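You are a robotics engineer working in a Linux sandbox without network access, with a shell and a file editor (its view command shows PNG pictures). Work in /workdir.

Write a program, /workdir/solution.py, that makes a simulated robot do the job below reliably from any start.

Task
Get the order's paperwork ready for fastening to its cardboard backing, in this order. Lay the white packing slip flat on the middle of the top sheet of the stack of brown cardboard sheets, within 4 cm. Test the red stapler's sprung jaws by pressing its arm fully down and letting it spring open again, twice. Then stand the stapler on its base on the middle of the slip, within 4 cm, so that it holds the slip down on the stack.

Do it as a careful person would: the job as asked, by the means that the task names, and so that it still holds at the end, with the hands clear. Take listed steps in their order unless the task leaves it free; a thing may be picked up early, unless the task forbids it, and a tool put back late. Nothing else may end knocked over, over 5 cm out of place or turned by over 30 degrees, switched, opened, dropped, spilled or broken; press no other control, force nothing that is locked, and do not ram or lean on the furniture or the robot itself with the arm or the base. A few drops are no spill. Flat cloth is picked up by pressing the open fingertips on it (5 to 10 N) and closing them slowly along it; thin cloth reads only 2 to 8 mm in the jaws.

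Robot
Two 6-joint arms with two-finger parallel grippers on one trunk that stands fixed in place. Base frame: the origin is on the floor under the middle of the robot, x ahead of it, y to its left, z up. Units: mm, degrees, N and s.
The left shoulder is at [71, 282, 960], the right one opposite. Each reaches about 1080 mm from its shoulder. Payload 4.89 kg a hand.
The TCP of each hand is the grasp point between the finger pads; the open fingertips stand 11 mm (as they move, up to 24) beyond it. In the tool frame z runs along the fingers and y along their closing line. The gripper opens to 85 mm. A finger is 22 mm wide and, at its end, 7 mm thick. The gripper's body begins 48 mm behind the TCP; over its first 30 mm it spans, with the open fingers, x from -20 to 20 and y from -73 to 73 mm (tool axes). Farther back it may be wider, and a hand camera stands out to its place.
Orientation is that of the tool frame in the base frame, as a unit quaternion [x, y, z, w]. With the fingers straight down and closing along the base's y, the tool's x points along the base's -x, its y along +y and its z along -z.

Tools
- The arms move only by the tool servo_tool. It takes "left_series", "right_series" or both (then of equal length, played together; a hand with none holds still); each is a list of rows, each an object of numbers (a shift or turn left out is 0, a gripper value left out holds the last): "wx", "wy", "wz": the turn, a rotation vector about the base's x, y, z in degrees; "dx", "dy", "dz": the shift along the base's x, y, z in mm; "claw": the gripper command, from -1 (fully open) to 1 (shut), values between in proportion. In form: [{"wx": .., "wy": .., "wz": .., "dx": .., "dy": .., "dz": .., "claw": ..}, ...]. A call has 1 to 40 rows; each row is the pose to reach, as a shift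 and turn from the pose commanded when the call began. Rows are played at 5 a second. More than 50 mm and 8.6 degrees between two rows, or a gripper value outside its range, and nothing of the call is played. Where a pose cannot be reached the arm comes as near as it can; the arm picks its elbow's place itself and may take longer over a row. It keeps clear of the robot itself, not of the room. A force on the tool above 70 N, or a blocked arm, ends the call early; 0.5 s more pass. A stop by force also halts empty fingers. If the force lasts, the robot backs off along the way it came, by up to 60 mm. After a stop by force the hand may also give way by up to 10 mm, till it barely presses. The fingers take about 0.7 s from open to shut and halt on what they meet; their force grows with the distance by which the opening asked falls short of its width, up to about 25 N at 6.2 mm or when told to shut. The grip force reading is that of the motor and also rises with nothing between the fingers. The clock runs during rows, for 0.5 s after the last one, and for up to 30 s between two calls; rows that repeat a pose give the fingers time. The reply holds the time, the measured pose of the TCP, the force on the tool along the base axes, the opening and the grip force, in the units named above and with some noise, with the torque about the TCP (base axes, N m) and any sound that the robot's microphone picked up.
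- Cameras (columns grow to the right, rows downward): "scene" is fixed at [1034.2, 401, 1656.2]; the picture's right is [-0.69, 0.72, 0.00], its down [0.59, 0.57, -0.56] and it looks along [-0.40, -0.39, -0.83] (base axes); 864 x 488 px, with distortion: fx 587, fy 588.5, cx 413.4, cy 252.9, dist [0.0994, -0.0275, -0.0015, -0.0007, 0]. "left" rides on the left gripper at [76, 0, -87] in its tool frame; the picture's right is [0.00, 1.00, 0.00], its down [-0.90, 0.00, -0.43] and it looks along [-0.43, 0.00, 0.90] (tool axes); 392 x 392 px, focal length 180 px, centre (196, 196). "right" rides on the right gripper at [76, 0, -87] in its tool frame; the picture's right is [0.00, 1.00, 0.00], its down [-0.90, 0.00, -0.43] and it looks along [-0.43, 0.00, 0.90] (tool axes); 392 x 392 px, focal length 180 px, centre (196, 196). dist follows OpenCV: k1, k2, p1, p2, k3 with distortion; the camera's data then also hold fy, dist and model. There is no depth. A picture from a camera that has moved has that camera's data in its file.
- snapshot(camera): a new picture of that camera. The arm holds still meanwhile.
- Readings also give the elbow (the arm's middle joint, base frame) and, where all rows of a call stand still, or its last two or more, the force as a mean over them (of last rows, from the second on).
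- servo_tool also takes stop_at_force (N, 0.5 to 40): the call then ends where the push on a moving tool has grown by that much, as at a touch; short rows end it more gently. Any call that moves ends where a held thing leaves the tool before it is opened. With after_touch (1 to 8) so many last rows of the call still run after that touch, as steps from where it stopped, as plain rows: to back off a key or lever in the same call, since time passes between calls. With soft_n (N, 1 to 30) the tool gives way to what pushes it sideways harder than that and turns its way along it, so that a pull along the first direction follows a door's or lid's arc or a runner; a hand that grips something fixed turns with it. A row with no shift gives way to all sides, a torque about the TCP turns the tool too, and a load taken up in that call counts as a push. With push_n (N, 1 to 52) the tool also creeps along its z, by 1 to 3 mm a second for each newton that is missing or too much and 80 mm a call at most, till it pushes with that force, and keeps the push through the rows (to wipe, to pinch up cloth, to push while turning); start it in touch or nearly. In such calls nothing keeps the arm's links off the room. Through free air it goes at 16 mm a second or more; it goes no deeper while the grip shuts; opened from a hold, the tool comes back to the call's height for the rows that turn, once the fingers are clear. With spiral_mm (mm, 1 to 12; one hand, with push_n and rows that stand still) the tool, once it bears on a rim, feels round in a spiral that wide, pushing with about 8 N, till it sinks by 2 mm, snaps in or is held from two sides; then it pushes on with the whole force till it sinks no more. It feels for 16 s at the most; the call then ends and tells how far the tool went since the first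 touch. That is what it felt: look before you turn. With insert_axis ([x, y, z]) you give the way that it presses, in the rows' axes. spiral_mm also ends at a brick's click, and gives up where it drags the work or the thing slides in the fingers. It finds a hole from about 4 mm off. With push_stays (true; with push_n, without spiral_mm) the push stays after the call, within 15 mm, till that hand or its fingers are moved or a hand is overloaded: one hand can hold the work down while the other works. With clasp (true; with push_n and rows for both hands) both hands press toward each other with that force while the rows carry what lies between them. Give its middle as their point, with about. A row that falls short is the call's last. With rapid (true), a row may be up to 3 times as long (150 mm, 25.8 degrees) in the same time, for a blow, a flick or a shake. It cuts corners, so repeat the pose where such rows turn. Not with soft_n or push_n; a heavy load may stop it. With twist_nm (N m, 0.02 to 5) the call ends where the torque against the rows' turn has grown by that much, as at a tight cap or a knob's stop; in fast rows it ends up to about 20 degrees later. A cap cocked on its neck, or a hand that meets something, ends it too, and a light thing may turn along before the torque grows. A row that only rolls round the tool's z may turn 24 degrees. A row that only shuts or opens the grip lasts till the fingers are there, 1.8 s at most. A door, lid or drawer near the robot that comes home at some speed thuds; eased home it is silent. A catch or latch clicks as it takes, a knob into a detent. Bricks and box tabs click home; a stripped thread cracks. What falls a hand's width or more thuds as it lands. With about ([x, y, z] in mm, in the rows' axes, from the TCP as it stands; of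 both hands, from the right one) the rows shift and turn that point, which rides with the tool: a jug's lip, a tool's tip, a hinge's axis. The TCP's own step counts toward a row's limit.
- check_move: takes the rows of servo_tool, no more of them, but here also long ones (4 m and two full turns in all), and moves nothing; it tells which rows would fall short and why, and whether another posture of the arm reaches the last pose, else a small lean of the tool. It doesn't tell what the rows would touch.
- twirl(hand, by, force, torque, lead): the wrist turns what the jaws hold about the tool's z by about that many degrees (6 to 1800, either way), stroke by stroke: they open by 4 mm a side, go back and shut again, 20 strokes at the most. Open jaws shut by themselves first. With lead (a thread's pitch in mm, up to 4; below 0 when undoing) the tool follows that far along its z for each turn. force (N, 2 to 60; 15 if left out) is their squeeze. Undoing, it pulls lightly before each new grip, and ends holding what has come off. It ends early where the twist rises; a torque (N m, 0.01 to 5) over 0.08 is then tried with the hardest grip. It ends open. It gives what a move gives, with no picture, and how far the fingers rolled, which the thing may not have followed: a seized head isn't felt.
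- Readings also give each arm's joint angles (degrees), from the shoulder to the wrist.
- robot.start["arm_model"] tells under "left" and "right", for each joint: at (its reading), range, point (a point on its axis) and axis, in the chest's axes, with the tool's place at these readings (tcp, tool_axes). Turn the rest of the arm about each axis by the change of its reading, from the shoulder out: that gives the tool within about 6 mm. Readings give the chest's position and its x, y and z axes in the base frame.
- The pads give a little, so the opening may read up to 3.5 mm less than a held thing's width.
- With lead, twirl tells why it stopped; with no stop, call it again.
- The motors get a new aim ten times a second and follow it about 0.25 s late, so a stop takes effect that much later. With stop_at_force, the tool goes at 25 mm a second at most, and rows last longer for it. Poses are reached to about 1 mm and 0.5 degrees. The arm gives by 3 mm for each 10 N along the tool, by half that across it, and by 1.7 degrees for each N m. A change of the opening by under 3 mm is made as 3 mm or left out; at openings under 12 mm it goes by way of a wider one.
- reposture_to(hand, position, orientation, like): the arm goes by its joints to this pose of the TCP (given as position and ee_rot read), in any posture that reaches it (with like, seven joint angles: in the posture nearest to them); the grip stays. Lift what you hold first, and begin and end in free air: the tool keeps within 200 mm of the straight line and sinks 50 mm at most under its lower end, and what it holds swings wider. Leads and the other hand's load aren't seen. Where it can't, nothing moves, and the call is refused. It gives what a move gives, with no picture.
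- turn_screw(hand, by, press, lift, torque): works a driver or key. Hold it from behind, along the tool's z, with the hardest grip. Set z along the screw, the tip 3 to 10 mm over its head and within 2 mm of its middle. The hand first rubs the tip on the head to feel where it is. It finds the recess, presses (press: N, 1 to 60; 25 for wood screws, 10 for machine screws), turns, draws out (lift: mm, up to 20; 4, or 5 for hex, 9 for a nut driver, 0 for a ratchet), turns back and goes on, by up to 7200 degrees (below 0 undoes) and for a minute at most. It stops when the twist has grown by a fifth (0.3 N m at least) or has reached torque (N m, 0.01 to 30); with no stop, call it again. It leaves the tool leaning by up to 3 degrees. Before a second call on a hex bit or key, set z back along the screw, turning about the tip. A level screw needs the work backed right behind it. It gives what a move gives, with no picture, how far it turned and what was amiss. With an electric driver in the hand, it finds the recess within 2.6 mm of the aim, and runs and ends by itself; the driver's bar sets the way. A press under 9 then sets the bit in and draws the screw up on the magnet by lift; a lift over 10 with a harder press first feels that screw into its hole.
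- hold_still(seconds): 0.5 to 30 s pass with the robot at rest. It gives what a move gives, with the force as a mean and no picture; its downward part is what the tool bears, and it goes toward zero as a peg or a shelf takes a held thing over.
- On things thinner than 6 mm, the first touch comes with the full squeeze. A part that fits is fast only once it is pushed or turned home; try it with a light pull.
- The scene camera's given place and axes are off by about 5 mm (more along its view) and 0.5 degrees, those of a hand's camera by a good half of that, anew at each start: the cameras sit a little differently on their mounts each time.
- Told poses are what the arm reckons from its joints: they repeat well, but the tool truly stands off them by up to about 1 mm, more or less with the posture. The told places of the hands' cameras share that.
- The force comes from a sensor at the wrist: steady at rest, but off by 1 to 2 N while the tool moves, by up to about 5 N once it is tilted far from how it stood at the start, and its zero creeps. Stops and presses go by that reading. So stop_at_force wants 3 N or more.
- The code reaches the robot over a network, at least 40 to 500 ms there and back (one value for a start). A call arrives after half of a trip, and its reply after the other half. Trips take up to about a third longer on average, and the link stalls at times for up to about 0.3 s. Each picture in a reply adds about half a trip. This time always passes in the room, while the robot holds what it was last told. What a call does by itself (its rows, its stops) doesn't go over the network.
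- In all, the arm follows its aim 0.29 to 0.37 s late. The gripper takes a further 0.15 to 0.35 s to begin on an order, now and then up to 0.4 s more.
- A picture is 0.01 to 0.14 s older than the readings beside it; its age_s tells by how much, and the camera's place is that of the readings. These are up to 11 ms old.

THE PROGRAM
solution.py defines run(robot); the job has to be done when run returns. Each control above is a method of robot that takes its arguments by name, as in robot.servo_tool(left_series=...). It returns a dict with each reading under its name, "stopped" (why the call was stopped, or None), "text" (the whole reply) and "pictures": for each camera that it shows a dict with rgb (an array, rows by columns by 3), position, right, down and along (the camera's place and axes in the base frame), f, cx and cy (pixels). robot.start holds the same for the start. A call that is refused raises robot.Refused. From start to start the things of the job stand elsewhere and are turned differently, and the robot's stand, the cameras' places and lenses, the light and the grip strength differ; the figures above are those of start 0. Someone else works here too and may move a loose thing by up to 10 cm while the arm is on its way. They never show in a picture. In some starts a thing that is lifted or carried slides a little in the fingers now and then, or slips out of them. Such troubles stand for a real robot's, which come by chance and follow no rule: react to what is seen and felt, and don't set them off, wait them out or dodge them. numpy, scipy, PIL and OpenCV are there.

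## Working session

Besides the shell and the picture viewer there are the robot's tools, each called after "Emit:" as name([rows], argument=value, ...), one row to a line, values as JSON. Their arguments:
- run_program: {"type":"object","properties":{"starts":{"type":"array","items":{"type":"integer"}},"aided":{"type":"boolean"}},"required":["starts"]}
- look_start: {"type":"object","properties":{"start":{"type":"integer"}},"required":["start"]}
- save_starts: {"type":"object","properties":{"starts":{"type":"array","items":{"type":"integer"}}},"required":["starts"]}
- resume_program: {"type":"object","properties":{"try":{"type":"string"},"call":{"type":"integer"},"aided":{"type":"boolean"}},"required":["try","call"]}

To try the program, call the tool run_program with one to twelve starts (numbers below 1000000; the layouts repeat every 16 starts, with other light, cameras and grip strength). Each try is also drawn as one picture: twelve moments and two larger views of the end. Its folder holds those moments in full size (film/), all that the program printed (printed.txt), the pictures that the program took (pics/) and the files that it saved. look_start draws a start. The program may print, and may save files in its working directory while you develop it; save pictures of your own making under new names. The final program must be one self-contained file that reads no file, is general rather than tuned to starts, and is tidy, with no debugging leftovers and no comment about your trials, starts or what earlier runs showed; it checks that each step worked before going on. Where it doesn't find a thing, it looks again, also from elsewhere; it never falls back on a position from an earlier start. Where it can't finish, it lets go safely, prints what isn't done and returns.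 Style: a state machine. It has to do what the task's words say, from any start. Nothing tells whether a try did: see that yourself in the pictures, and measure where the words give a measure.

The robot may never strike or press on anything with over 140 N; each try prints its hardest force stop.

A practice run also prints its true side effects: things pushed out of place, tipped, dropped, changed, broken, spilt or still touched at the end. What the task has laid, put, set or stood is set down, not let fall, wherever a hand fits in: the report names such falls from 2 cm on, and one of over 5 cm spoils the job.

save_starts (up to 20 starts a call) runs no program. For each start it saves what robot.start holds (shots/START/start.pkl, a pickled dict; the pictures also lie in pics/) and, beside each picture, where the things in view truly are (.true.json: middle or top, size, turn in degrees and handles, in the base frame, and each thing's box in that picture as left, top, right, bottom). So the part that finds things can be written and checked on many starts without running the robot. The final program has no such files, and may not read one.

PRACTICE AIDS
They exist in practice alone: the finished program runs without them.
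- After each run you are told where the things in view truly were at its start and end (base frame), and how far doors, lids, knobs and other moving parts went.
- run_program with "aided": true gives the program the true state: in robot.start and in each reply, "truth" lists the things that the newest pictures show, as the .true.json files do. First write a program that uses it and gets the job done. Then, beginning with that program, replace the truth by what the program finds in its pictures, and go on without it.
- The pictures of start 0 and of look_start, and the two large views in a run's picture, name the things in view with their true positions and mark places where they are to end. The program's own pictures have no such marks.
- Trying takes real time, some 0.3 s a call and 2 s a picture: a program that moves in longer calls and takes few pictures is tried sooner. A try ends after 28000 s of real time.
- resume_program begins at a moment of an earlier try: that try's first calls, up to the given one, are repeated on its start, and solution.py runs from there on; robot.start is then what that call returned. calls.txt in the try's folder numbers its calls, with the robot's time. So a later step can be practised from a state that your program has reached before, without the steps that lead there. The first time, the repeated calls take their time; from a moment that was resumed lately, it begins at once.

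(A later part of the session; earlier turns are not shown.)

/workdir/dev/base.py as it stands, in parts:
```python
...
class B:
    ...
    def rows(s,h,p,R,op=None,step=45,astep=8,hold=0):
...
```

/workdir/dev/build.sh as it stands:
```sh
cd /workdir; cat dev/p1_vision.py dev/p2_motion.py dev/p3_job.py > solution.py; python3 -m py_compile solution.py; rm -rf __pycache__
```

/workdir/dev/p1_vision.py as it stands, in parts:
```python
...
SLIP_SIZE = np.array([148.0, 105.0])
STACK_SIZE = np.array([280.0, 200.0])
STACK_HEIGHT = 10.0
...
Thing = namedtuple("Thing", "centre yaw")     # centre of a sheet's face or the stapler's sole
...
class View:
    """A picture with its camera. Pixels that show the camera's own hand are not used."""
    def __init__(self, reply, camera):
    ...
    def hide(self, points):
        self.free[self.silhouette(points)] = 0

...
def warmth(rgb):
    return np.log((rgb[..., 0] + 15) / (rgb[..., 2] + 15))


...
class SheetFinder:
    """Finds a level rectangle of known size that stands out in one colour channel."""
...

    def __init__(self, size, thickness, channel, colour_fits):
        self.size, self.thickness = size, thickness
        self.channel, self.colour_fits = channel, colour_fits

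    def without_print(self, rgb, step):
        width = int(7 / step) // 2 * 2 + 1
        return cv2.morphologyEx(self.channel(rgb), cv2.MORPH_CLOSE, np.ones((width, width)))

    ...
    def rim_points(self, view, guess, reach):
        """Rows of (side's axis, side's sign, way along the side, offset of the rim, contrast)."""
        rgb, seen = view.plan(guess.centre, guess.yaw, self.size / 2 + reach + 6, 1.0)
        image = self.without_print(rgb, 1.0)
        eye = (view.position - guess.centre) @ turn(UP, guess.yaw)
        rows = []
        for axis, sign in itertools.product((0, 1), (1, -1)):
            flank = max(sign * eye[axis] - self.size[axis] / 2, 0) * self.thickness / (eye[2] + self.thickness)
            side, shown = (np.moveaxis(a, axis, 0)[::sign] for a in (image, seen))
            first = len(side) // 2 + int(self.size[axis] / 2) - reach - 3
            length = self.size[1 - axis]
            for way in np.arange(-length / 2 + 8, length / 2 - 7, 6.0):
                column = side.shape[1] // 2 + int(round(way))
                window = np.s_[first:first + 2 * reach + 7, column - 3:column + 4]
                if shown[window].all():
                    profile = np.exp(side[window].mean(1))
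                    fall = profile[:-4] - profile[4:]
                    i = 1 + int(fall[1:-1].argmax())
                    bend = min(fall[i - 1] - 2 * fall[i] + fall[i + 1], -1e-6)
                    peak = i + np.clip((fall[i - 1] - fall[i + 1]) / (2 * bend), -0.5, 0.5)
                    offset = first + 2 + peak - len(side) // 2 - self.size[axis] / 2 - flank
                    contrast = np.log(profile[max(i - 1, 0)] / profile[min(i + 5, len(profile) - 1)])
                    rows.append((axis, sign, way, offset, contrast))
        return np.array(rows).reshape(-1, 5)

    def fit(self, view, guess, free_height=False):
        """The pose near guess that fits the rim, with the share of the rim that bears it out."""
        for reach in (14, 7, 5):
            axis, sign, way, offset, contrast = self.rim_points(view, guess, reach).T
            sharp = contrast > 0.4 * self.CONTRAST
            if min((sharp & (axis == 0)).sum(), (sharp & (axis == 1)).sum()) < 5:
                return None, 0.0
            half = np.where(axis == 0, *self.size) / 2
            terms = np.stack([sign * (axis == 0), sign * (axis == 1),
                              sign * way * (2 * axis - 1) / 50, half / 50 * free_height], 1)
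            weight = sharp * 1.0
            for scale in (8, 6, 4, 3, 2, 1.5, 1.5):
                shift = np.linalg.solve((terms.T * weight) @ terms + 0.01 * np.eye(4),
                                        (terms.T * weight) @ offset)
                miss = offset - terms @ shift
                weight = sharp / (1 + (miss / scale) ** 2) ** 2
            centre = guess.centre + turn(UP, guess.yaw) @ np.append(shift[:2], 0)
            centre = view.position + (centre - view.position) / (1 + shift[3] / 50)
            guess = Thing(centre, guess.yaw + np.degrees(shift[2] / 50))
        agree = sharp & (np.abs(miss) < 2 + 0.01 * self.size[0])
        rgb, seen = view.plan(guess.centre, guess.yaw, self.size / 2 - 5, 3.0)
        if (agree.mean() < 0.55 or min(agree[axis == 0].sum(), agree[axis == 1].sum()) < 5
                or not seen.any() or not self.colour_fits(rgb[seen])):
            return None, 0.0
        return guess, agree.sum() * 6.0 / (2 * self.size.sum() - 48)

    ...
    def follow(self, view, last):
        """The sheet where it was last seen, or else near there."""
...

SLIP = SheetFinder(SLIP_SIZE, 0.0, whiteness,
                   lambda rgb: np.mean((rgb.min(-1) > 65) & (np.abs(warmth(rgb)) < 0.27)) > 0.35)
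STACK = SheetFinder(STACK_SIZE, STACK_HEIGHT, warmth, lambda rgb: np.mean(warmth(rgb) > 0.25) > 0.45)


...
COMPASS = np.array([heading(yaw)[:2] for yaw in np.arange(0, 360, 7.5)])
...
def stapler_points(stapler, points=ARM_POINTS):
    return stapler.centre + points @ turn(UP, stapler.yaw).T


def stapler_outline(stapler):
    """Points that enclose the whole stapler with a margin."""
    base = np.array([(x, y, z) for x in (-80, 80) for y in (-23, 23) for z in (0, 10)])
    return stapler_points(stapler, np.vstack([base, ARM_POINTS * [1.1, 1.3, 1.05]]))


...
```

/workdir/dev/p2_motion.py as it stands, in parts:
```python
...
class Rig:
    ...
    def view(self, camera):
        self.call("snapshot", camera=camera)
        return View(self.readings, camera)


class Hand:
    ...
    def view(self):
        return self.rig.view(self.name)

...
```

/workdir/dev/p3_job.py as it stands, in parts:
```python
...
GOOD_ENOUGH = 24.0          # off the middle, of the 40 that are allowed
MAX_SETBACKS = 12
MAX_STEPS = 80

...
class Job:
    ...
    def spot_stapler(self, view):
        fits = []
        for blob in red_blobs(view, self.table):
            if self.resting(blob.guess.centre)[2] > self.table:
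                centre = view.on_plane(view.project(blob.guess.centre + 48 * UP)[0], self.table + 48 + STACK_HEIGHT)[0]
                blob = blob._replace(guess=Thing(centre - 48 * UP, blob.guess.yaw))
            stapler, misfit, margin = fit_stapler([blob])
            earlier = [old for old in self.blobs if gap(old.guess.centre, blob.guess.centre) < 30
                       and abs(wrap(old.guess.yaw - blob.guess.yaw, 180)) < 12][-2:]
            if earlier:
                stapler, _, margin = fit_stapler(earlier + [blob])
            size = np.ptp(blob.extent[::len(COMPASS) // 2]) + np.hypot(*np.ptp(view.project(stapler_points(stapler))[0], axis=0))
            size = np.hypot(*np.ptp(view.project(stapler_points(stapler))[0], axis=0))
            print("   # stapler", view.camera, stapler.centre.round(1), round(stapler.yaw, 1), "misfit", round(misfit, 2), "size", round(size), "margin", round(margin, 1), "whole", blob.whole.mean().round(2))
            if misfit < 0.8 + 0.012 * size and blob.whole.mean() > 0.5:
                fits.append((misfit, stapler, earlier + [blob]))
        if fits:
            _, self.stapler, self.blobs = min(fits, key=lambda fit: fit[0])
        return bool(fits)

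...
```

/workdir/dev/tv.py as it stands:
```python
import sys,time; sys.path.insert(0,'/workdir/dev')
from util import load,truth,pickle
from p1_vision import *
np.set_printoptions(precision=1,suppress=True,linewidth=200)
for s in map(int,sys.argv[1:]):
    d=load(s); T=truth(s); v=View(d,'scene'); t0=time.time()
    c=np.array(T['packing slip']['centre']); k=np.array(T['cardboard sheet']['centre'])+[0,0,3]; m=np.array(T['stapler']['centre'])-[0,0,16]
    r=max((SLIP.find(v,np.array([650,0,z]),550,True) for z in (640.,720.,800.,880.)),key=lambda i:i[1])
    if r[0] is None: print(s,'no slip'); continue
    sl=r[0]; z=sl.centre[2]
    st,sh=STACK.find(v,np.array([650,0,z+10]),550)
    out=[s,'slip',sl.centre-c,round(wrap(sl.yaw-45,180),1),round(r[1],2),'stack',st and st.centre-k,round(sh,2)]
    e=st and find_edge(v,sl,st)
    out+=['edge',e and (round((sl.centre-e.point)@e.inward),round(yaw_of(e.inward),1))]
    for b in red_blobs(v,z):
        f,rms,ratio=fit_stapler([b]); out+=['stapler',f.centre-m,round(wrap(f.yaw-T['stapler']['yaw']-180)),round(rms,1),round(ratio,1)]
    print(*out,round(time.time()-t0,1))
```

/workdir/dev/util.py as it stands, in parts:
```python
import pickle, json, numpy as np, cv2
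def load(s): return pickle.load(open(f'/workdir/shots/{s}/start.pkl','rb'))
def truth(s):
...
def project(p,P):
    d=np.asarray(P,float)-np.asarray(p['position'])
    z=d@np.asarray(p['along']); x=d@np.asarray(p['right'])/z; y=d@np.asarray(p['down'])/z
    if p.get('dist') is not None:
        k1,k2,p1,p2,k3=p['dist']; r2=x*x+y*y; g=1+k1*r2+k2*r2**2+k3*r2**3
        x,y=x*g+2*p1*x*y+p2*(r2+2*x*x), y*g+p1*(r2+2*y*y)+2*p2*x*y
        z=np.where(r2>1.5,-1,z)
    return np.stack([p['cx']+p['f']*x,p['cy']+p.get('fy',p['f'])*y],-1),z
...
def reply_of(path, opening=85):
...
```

View /tmp/m.png

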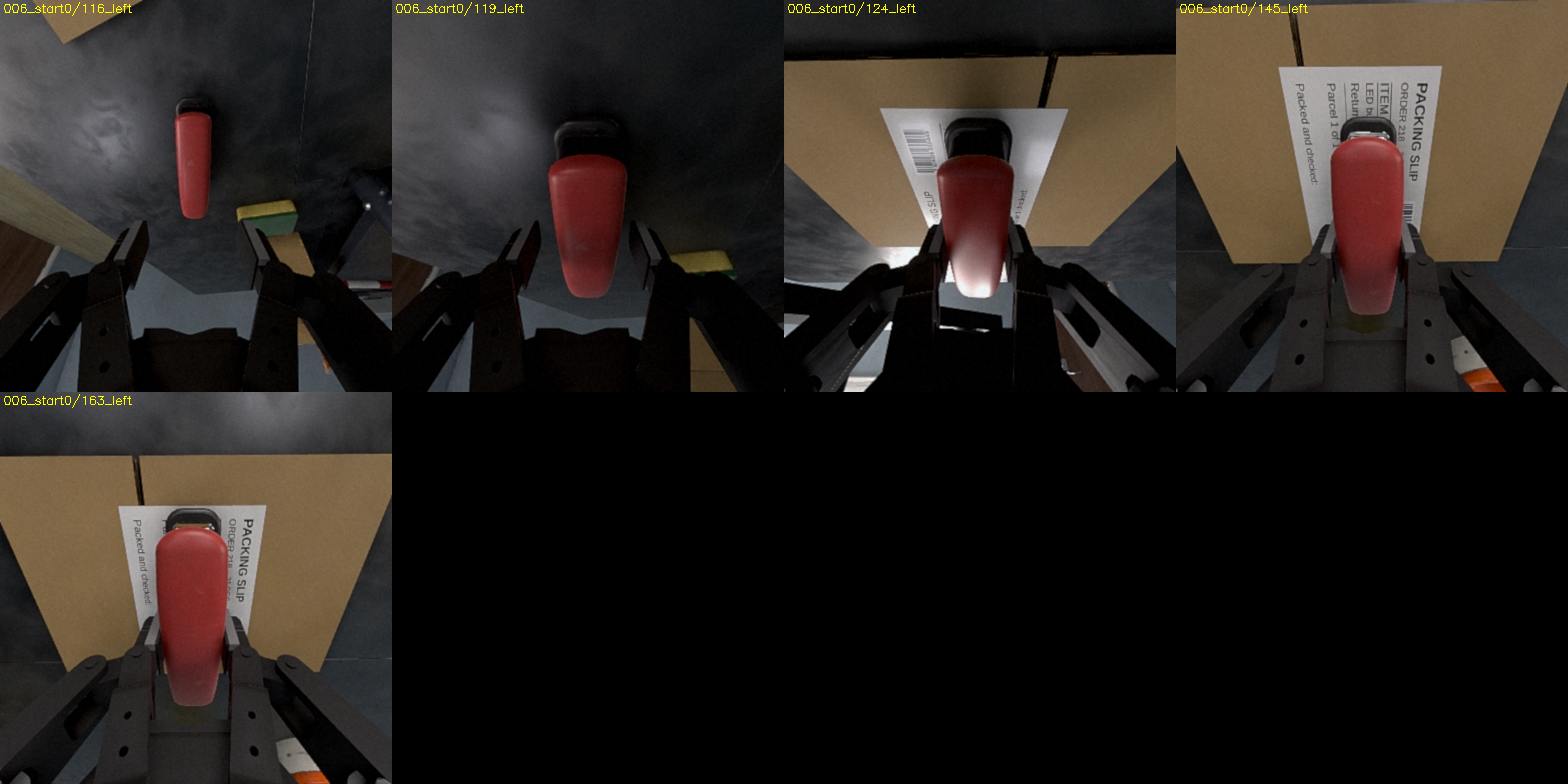

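```bash
cd /workdir && python3 - <<'EOF'
p='dev/p1_vision.py'; s=open(p).read()
s=s.replace('''    def __init__(self, size, thickness, channel, colour_fits):
        self.size, self.thickness = size, thickness
        self.channel, self.colour_fits = channel, colour_fits
''','''    def __init__(self, size, thickness, channel, has_colour):
        self.size, self.thickness = size, thickness
        self.channel, self.has_colour = channel, has_colour
''')
s=s.replace('''        image = self.without_print(rgb, 1.0)
        eye =''','''        image, coloured = self.without_print(rgb, 1.0), self.has_colour(rgb)
        eye =''')
s=s.replace('''            side, shown = (np.moveaxis(a, axis, 0)[::sign] for a in (image, seen))
''','''            side, shown, inner = (np.moveaxis(a, axis, 0)[::sign] for a in (image, seen, coloured))
''')
s=s.replace('''                    rows.append((axis, sign, way, offset, contrast))
''','''                    own = inner[first + i - 8:first + i + 1, column - 3:column + 4].mean() > 0.25
                    rows.append((axis, sign, way, offset, contrast * own))
''')
s=s.replace('''not seen.any() or not self.colour_fits(rgb[seen])):''','''not seen.any() or self.has_colour(rgb[seen]).mean() < 0.4):''')
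s=s.replace('''SLIP = SheetFinder(SLIP_SIZE, 0.0, whiteness,
                   lambda rgb: np.mean((rgb.min(-1) > 65) & (np.abs(warmth(rgb)) < 0.27)) > 0.35)
STACK = SheetFinder(STACK_SIZE, STACK_HEIGHT, warmth, lambda rgb: np.mean(warmth(rgb) > 0.25) > 0.45)
''','''SLIP = SheetFinder(SLIP_SIZE, 0.0, whiteness, lambda rgb: (rgb.min(-1) > 65) & (np.abs(warmth(rgb)) < 0.27))
STACK = SheetFinder(STACK_SIZE, STACK_HEIGHT, warmth, lambda rgb: warmth(rgb) > 0.25)
''')
open(p,'w').write(s)
EOF
sh dev/build.sh; cat > dev/t3.py <<'EOF'
import sys; sys.path.insert(0,'/workdir/dev'); sys.path.insert(0,'/workdir')
from util import reply_of
from solution import *
np.set_printoptions(precision=1,suppress=True)
def f_(t): return None if t is None else (t.centre.round(1), round(float(t.yaw),1))
for f,op,st in [('124_left',35,(749,168,770)),('133_left',85,(749.6,168.4,760)),('134_scene',85,(749.6,168.4,760)),('137_left',62,(749.6,168.4,760)),('141_left',35,(749.6,168.4,760)),('145_left',35,(768,195,770)),('152_left',85,(768,195,760)),('163_left',35,(752,172,770))]:
    v=View(*reply_of('runs/006_start0/pics/%s.png'%f,op))
    if st: v.hide(stapler_outline(Thing(np.array(st,float),-135)))
    for g in ([750,170,760.],[768,195,760.],[735,150,760.]):
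        g=Thing(np.array(g),45)
        print(f, f_(SLIP.follow(v,g)), round(SLIP.fit(v,g)[1],2), '| stack', f_(STACK.follow(v,Thing(g.centre,-45))))
EOF
python3 dev/t3.py | cut -c1-220; python3 dev/tv.py 0 1 2 3 4 5 6 7 8 9 10 11 12 13 14 15 | cut -c1-200
```

```text
124_left None 0.0 | stack (array([748.4, 174.6, 760. ]), -45.1)
124_left None 0.0 | stack None
124_left None 0.0 | stack None
133_left (array([748.8, 173.4, 760. ]), 43.9) 0.38 | stack (array([745.4, 168. , 760. ]), 134.9)
133_left None 0.0 | stack (array([745.4, 168. , 760. ]), 134.9)
133_left None 0.0 | stack (array([745.3, 168. , 760. ]), 134.8)
134_scene (array([751.2, 181. , 760. ]), 43.9) 0.76 | stack (array([751.5, 175.7, 760. ]), -45.2)
134_scene (array([751.2, 181. , 760. ]), 43.9) 0.0 | stack (array([751.5, 175.7, 760. ]), 134.8)
134_scene (array([751.2, 181. , 760. ]), 43.9) 0.0 | stack (array([751.4, 175.7, 760. ]), 134.9)
137_left (array([751.8, 173.2, 760. ]), 44.0) 0.72 | stack (array([751.6, 166.3, 760. ]), -45.2)
137_left (array([751.8, 173.2, 760. ]), 44.0) 0.0 | stack (array([751.4, 166.5, 760. ]), 134.9)
137_left (array([751.8, 173.2, 760. ]), 44.0) 0.0 | stack (array([751.4, 166.5, 760. ]), 134.9)
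141_left None 0.0 | stack (array([753.2, 166. , 760. ]), -45.0)
141_left None 0.0 | stack None
141_left None 0.0 | stack None
145_left (array([752.9, 171.1, 760. ]), 43.6) 0.62 | stack None
145_left (array([752.9, 171.1, 760. ]), 43.7) 0.0 | stack None
145_left (array([752.9, 171.1, 760. ]), 43.5) 0.0 | stack None
152_left (array([752.2, 171.6, 760. ]), 44.5) 0.86 | stack (array([749.9, 165.8, 760. ]), -44.9)
152_left (array([752.2, 171.6, 760. ]), 44.5) 0.0 | stack (array([750. , 165.8, 760. ]), 135.1)
152_left (array([752.2, 171.6, 760. ]), 44.5) 0.0 | stack (array([750. , 165.8, 760. ]), 135.1)
163_left None 0.0 | stack (array([750.8, 168. , 760. ]), -45.0)
163_left None 0.0 | stack None
163_left None 0.0 | stack None
0 slip [-2.3  4.3 -9.2] -0.1 1.0 stack [-2.2  3.2 -9.2] 1.0 edge (99, 44.9) stapler [-2.5  0.9 -8.2] 0 0.4 17.4 1.2
1 slip [2.4 4.7 5.2] 0.4 1.0 stack [-1.3  7.2  5.2] 1.0 edge (99, 45.0) stapler [-2.6  8.1  4.8] 0 0.3 20.2 1.2
2 slip [10.9 -6.3 10.7] 0.4 1.0 stack [ 7.7 -3.2 10.7] 1.0 edge (98, 45.1) stapler [ 5.3 -3.7  4.3] 0 0.8 5.8 1.3
3 slip [ 7.7 -2.   8.4] -0.1 1.0 stack [ 2.  -0.8  8.4] 1.0 edge (98, 44.6) stapler [-0.5  0.6  7.4] 0 0.4 8.8 1.1
4 slip [15.2  1.4  5.8] -0.3 1.0 stack [12.   1.9  5.8] 0.84 edge (98, 44.4) stapler [8.6 3.  3.6] 0 0.5 5.6 1.6
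5 slip [ 9.7 -3.  -6.7] -0.0 1.0 stack [ 5.3 -2.4 -6.7] 1.0 edge (98, 44.6) stapler [ 1.2 -2.6 -6.3] 0 0.3 5.4 1.6
6 slip [-2.5 -0.  -4.8] -0.8 1.0 stack [-5.3 -1.5 -4.8] 1.0 edge (100, 44.4) stapler [-7.4 -5.7 -5.8] 0 0.4 11.7 1.6
7 slip [5.4 1.1 6.1] 1.0 1.0 stack [1.6 5.5 6.1] 0.8 edge (98, 45.0) stapler [-0.1  5.1  4.9] 0 0.4 17.5 1.3
8 slip [ 7.5 -4.2 14.3] 0.9 1.0 stack [ 4.2  1.6 14.3] 1.0 edge (98, 45.8) stapler [ 1.9  2.6 11. ] 1 0.5 6.5 1.4
9 slip [  2.3 -13.3  16. ] 0.1 1.0 stack [ -1.8 -12.   16. ] 1.0 edge (98, 45.1) stapler [-1.1 -7.9  9.9] 1 0.7 1.9 1.7
10 slip [13.5 -1.  23.4] -0.3 1.0 stack [11.  -0.9 23.4] 0.98 edge (98, 44.8) stapler [ 4.   4.5 11.7] 0 1.3 2.7 1.5
11 slip [ 3.1 -3.6  0.5] -0.0 1.0 stack [ 0.4 -1.1  0.5] 1.0 edge (99, 44.8) stapler [-0.6 -3.6  0.8] -1 0.3 10.4 1.7
12 slip [15.8 -0.4 24.1] 0.2 1.0 stack [12.3  1.1 24.1] 1.0 edge (97, 44.9) stapler [10.3  0.1 23.3] 0 0.5 10.4 1.6
13 slip [ 5.   2.6 11.8] 0.1 1.0 stack [ 0.1  3.4 11.8] 1.0 edge (98, 44.7) stapler [-2.3  5.5 11.3] 0 0.3 5.9 1.8
14 slip [ 11.8 -10.2   5.7] -0.4 1.0 stack [  8.7 -10.5   5.7] 1.0 edge (98, 44.5) stapler [ 7.4 -9.6  4.9] 1 0.3 9.5 1.8
15 slip [1.9 0.9 1.8] -0.0 1.0 stack [1.  3.1 1.8] 1.0 edge (98, 44.7) stapler [-2.2 -0.1  1.7] 0 0.3 2.7 1.9
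```

```bash
cd /workdir && python3 - <<'EOF'
p='dev/p3_job.py'; s=open(p).read()
s=s.replace('''            size = np.ptp(blob.extent[::len(COMPASS) // 2]) + np.hypot(*np.ptp(view.project(stapler_points(stapler))[0], axis=0))
''','')
s=s.replace("MAX_SETBACKS = 12\nMAX_STEPS = 80","MAX_SETBACKS = 3\nMAX_STEPS = 22")
open(p,'w').write(s)
EOF
sh dev/build.sh
```

```text
(no output)
```

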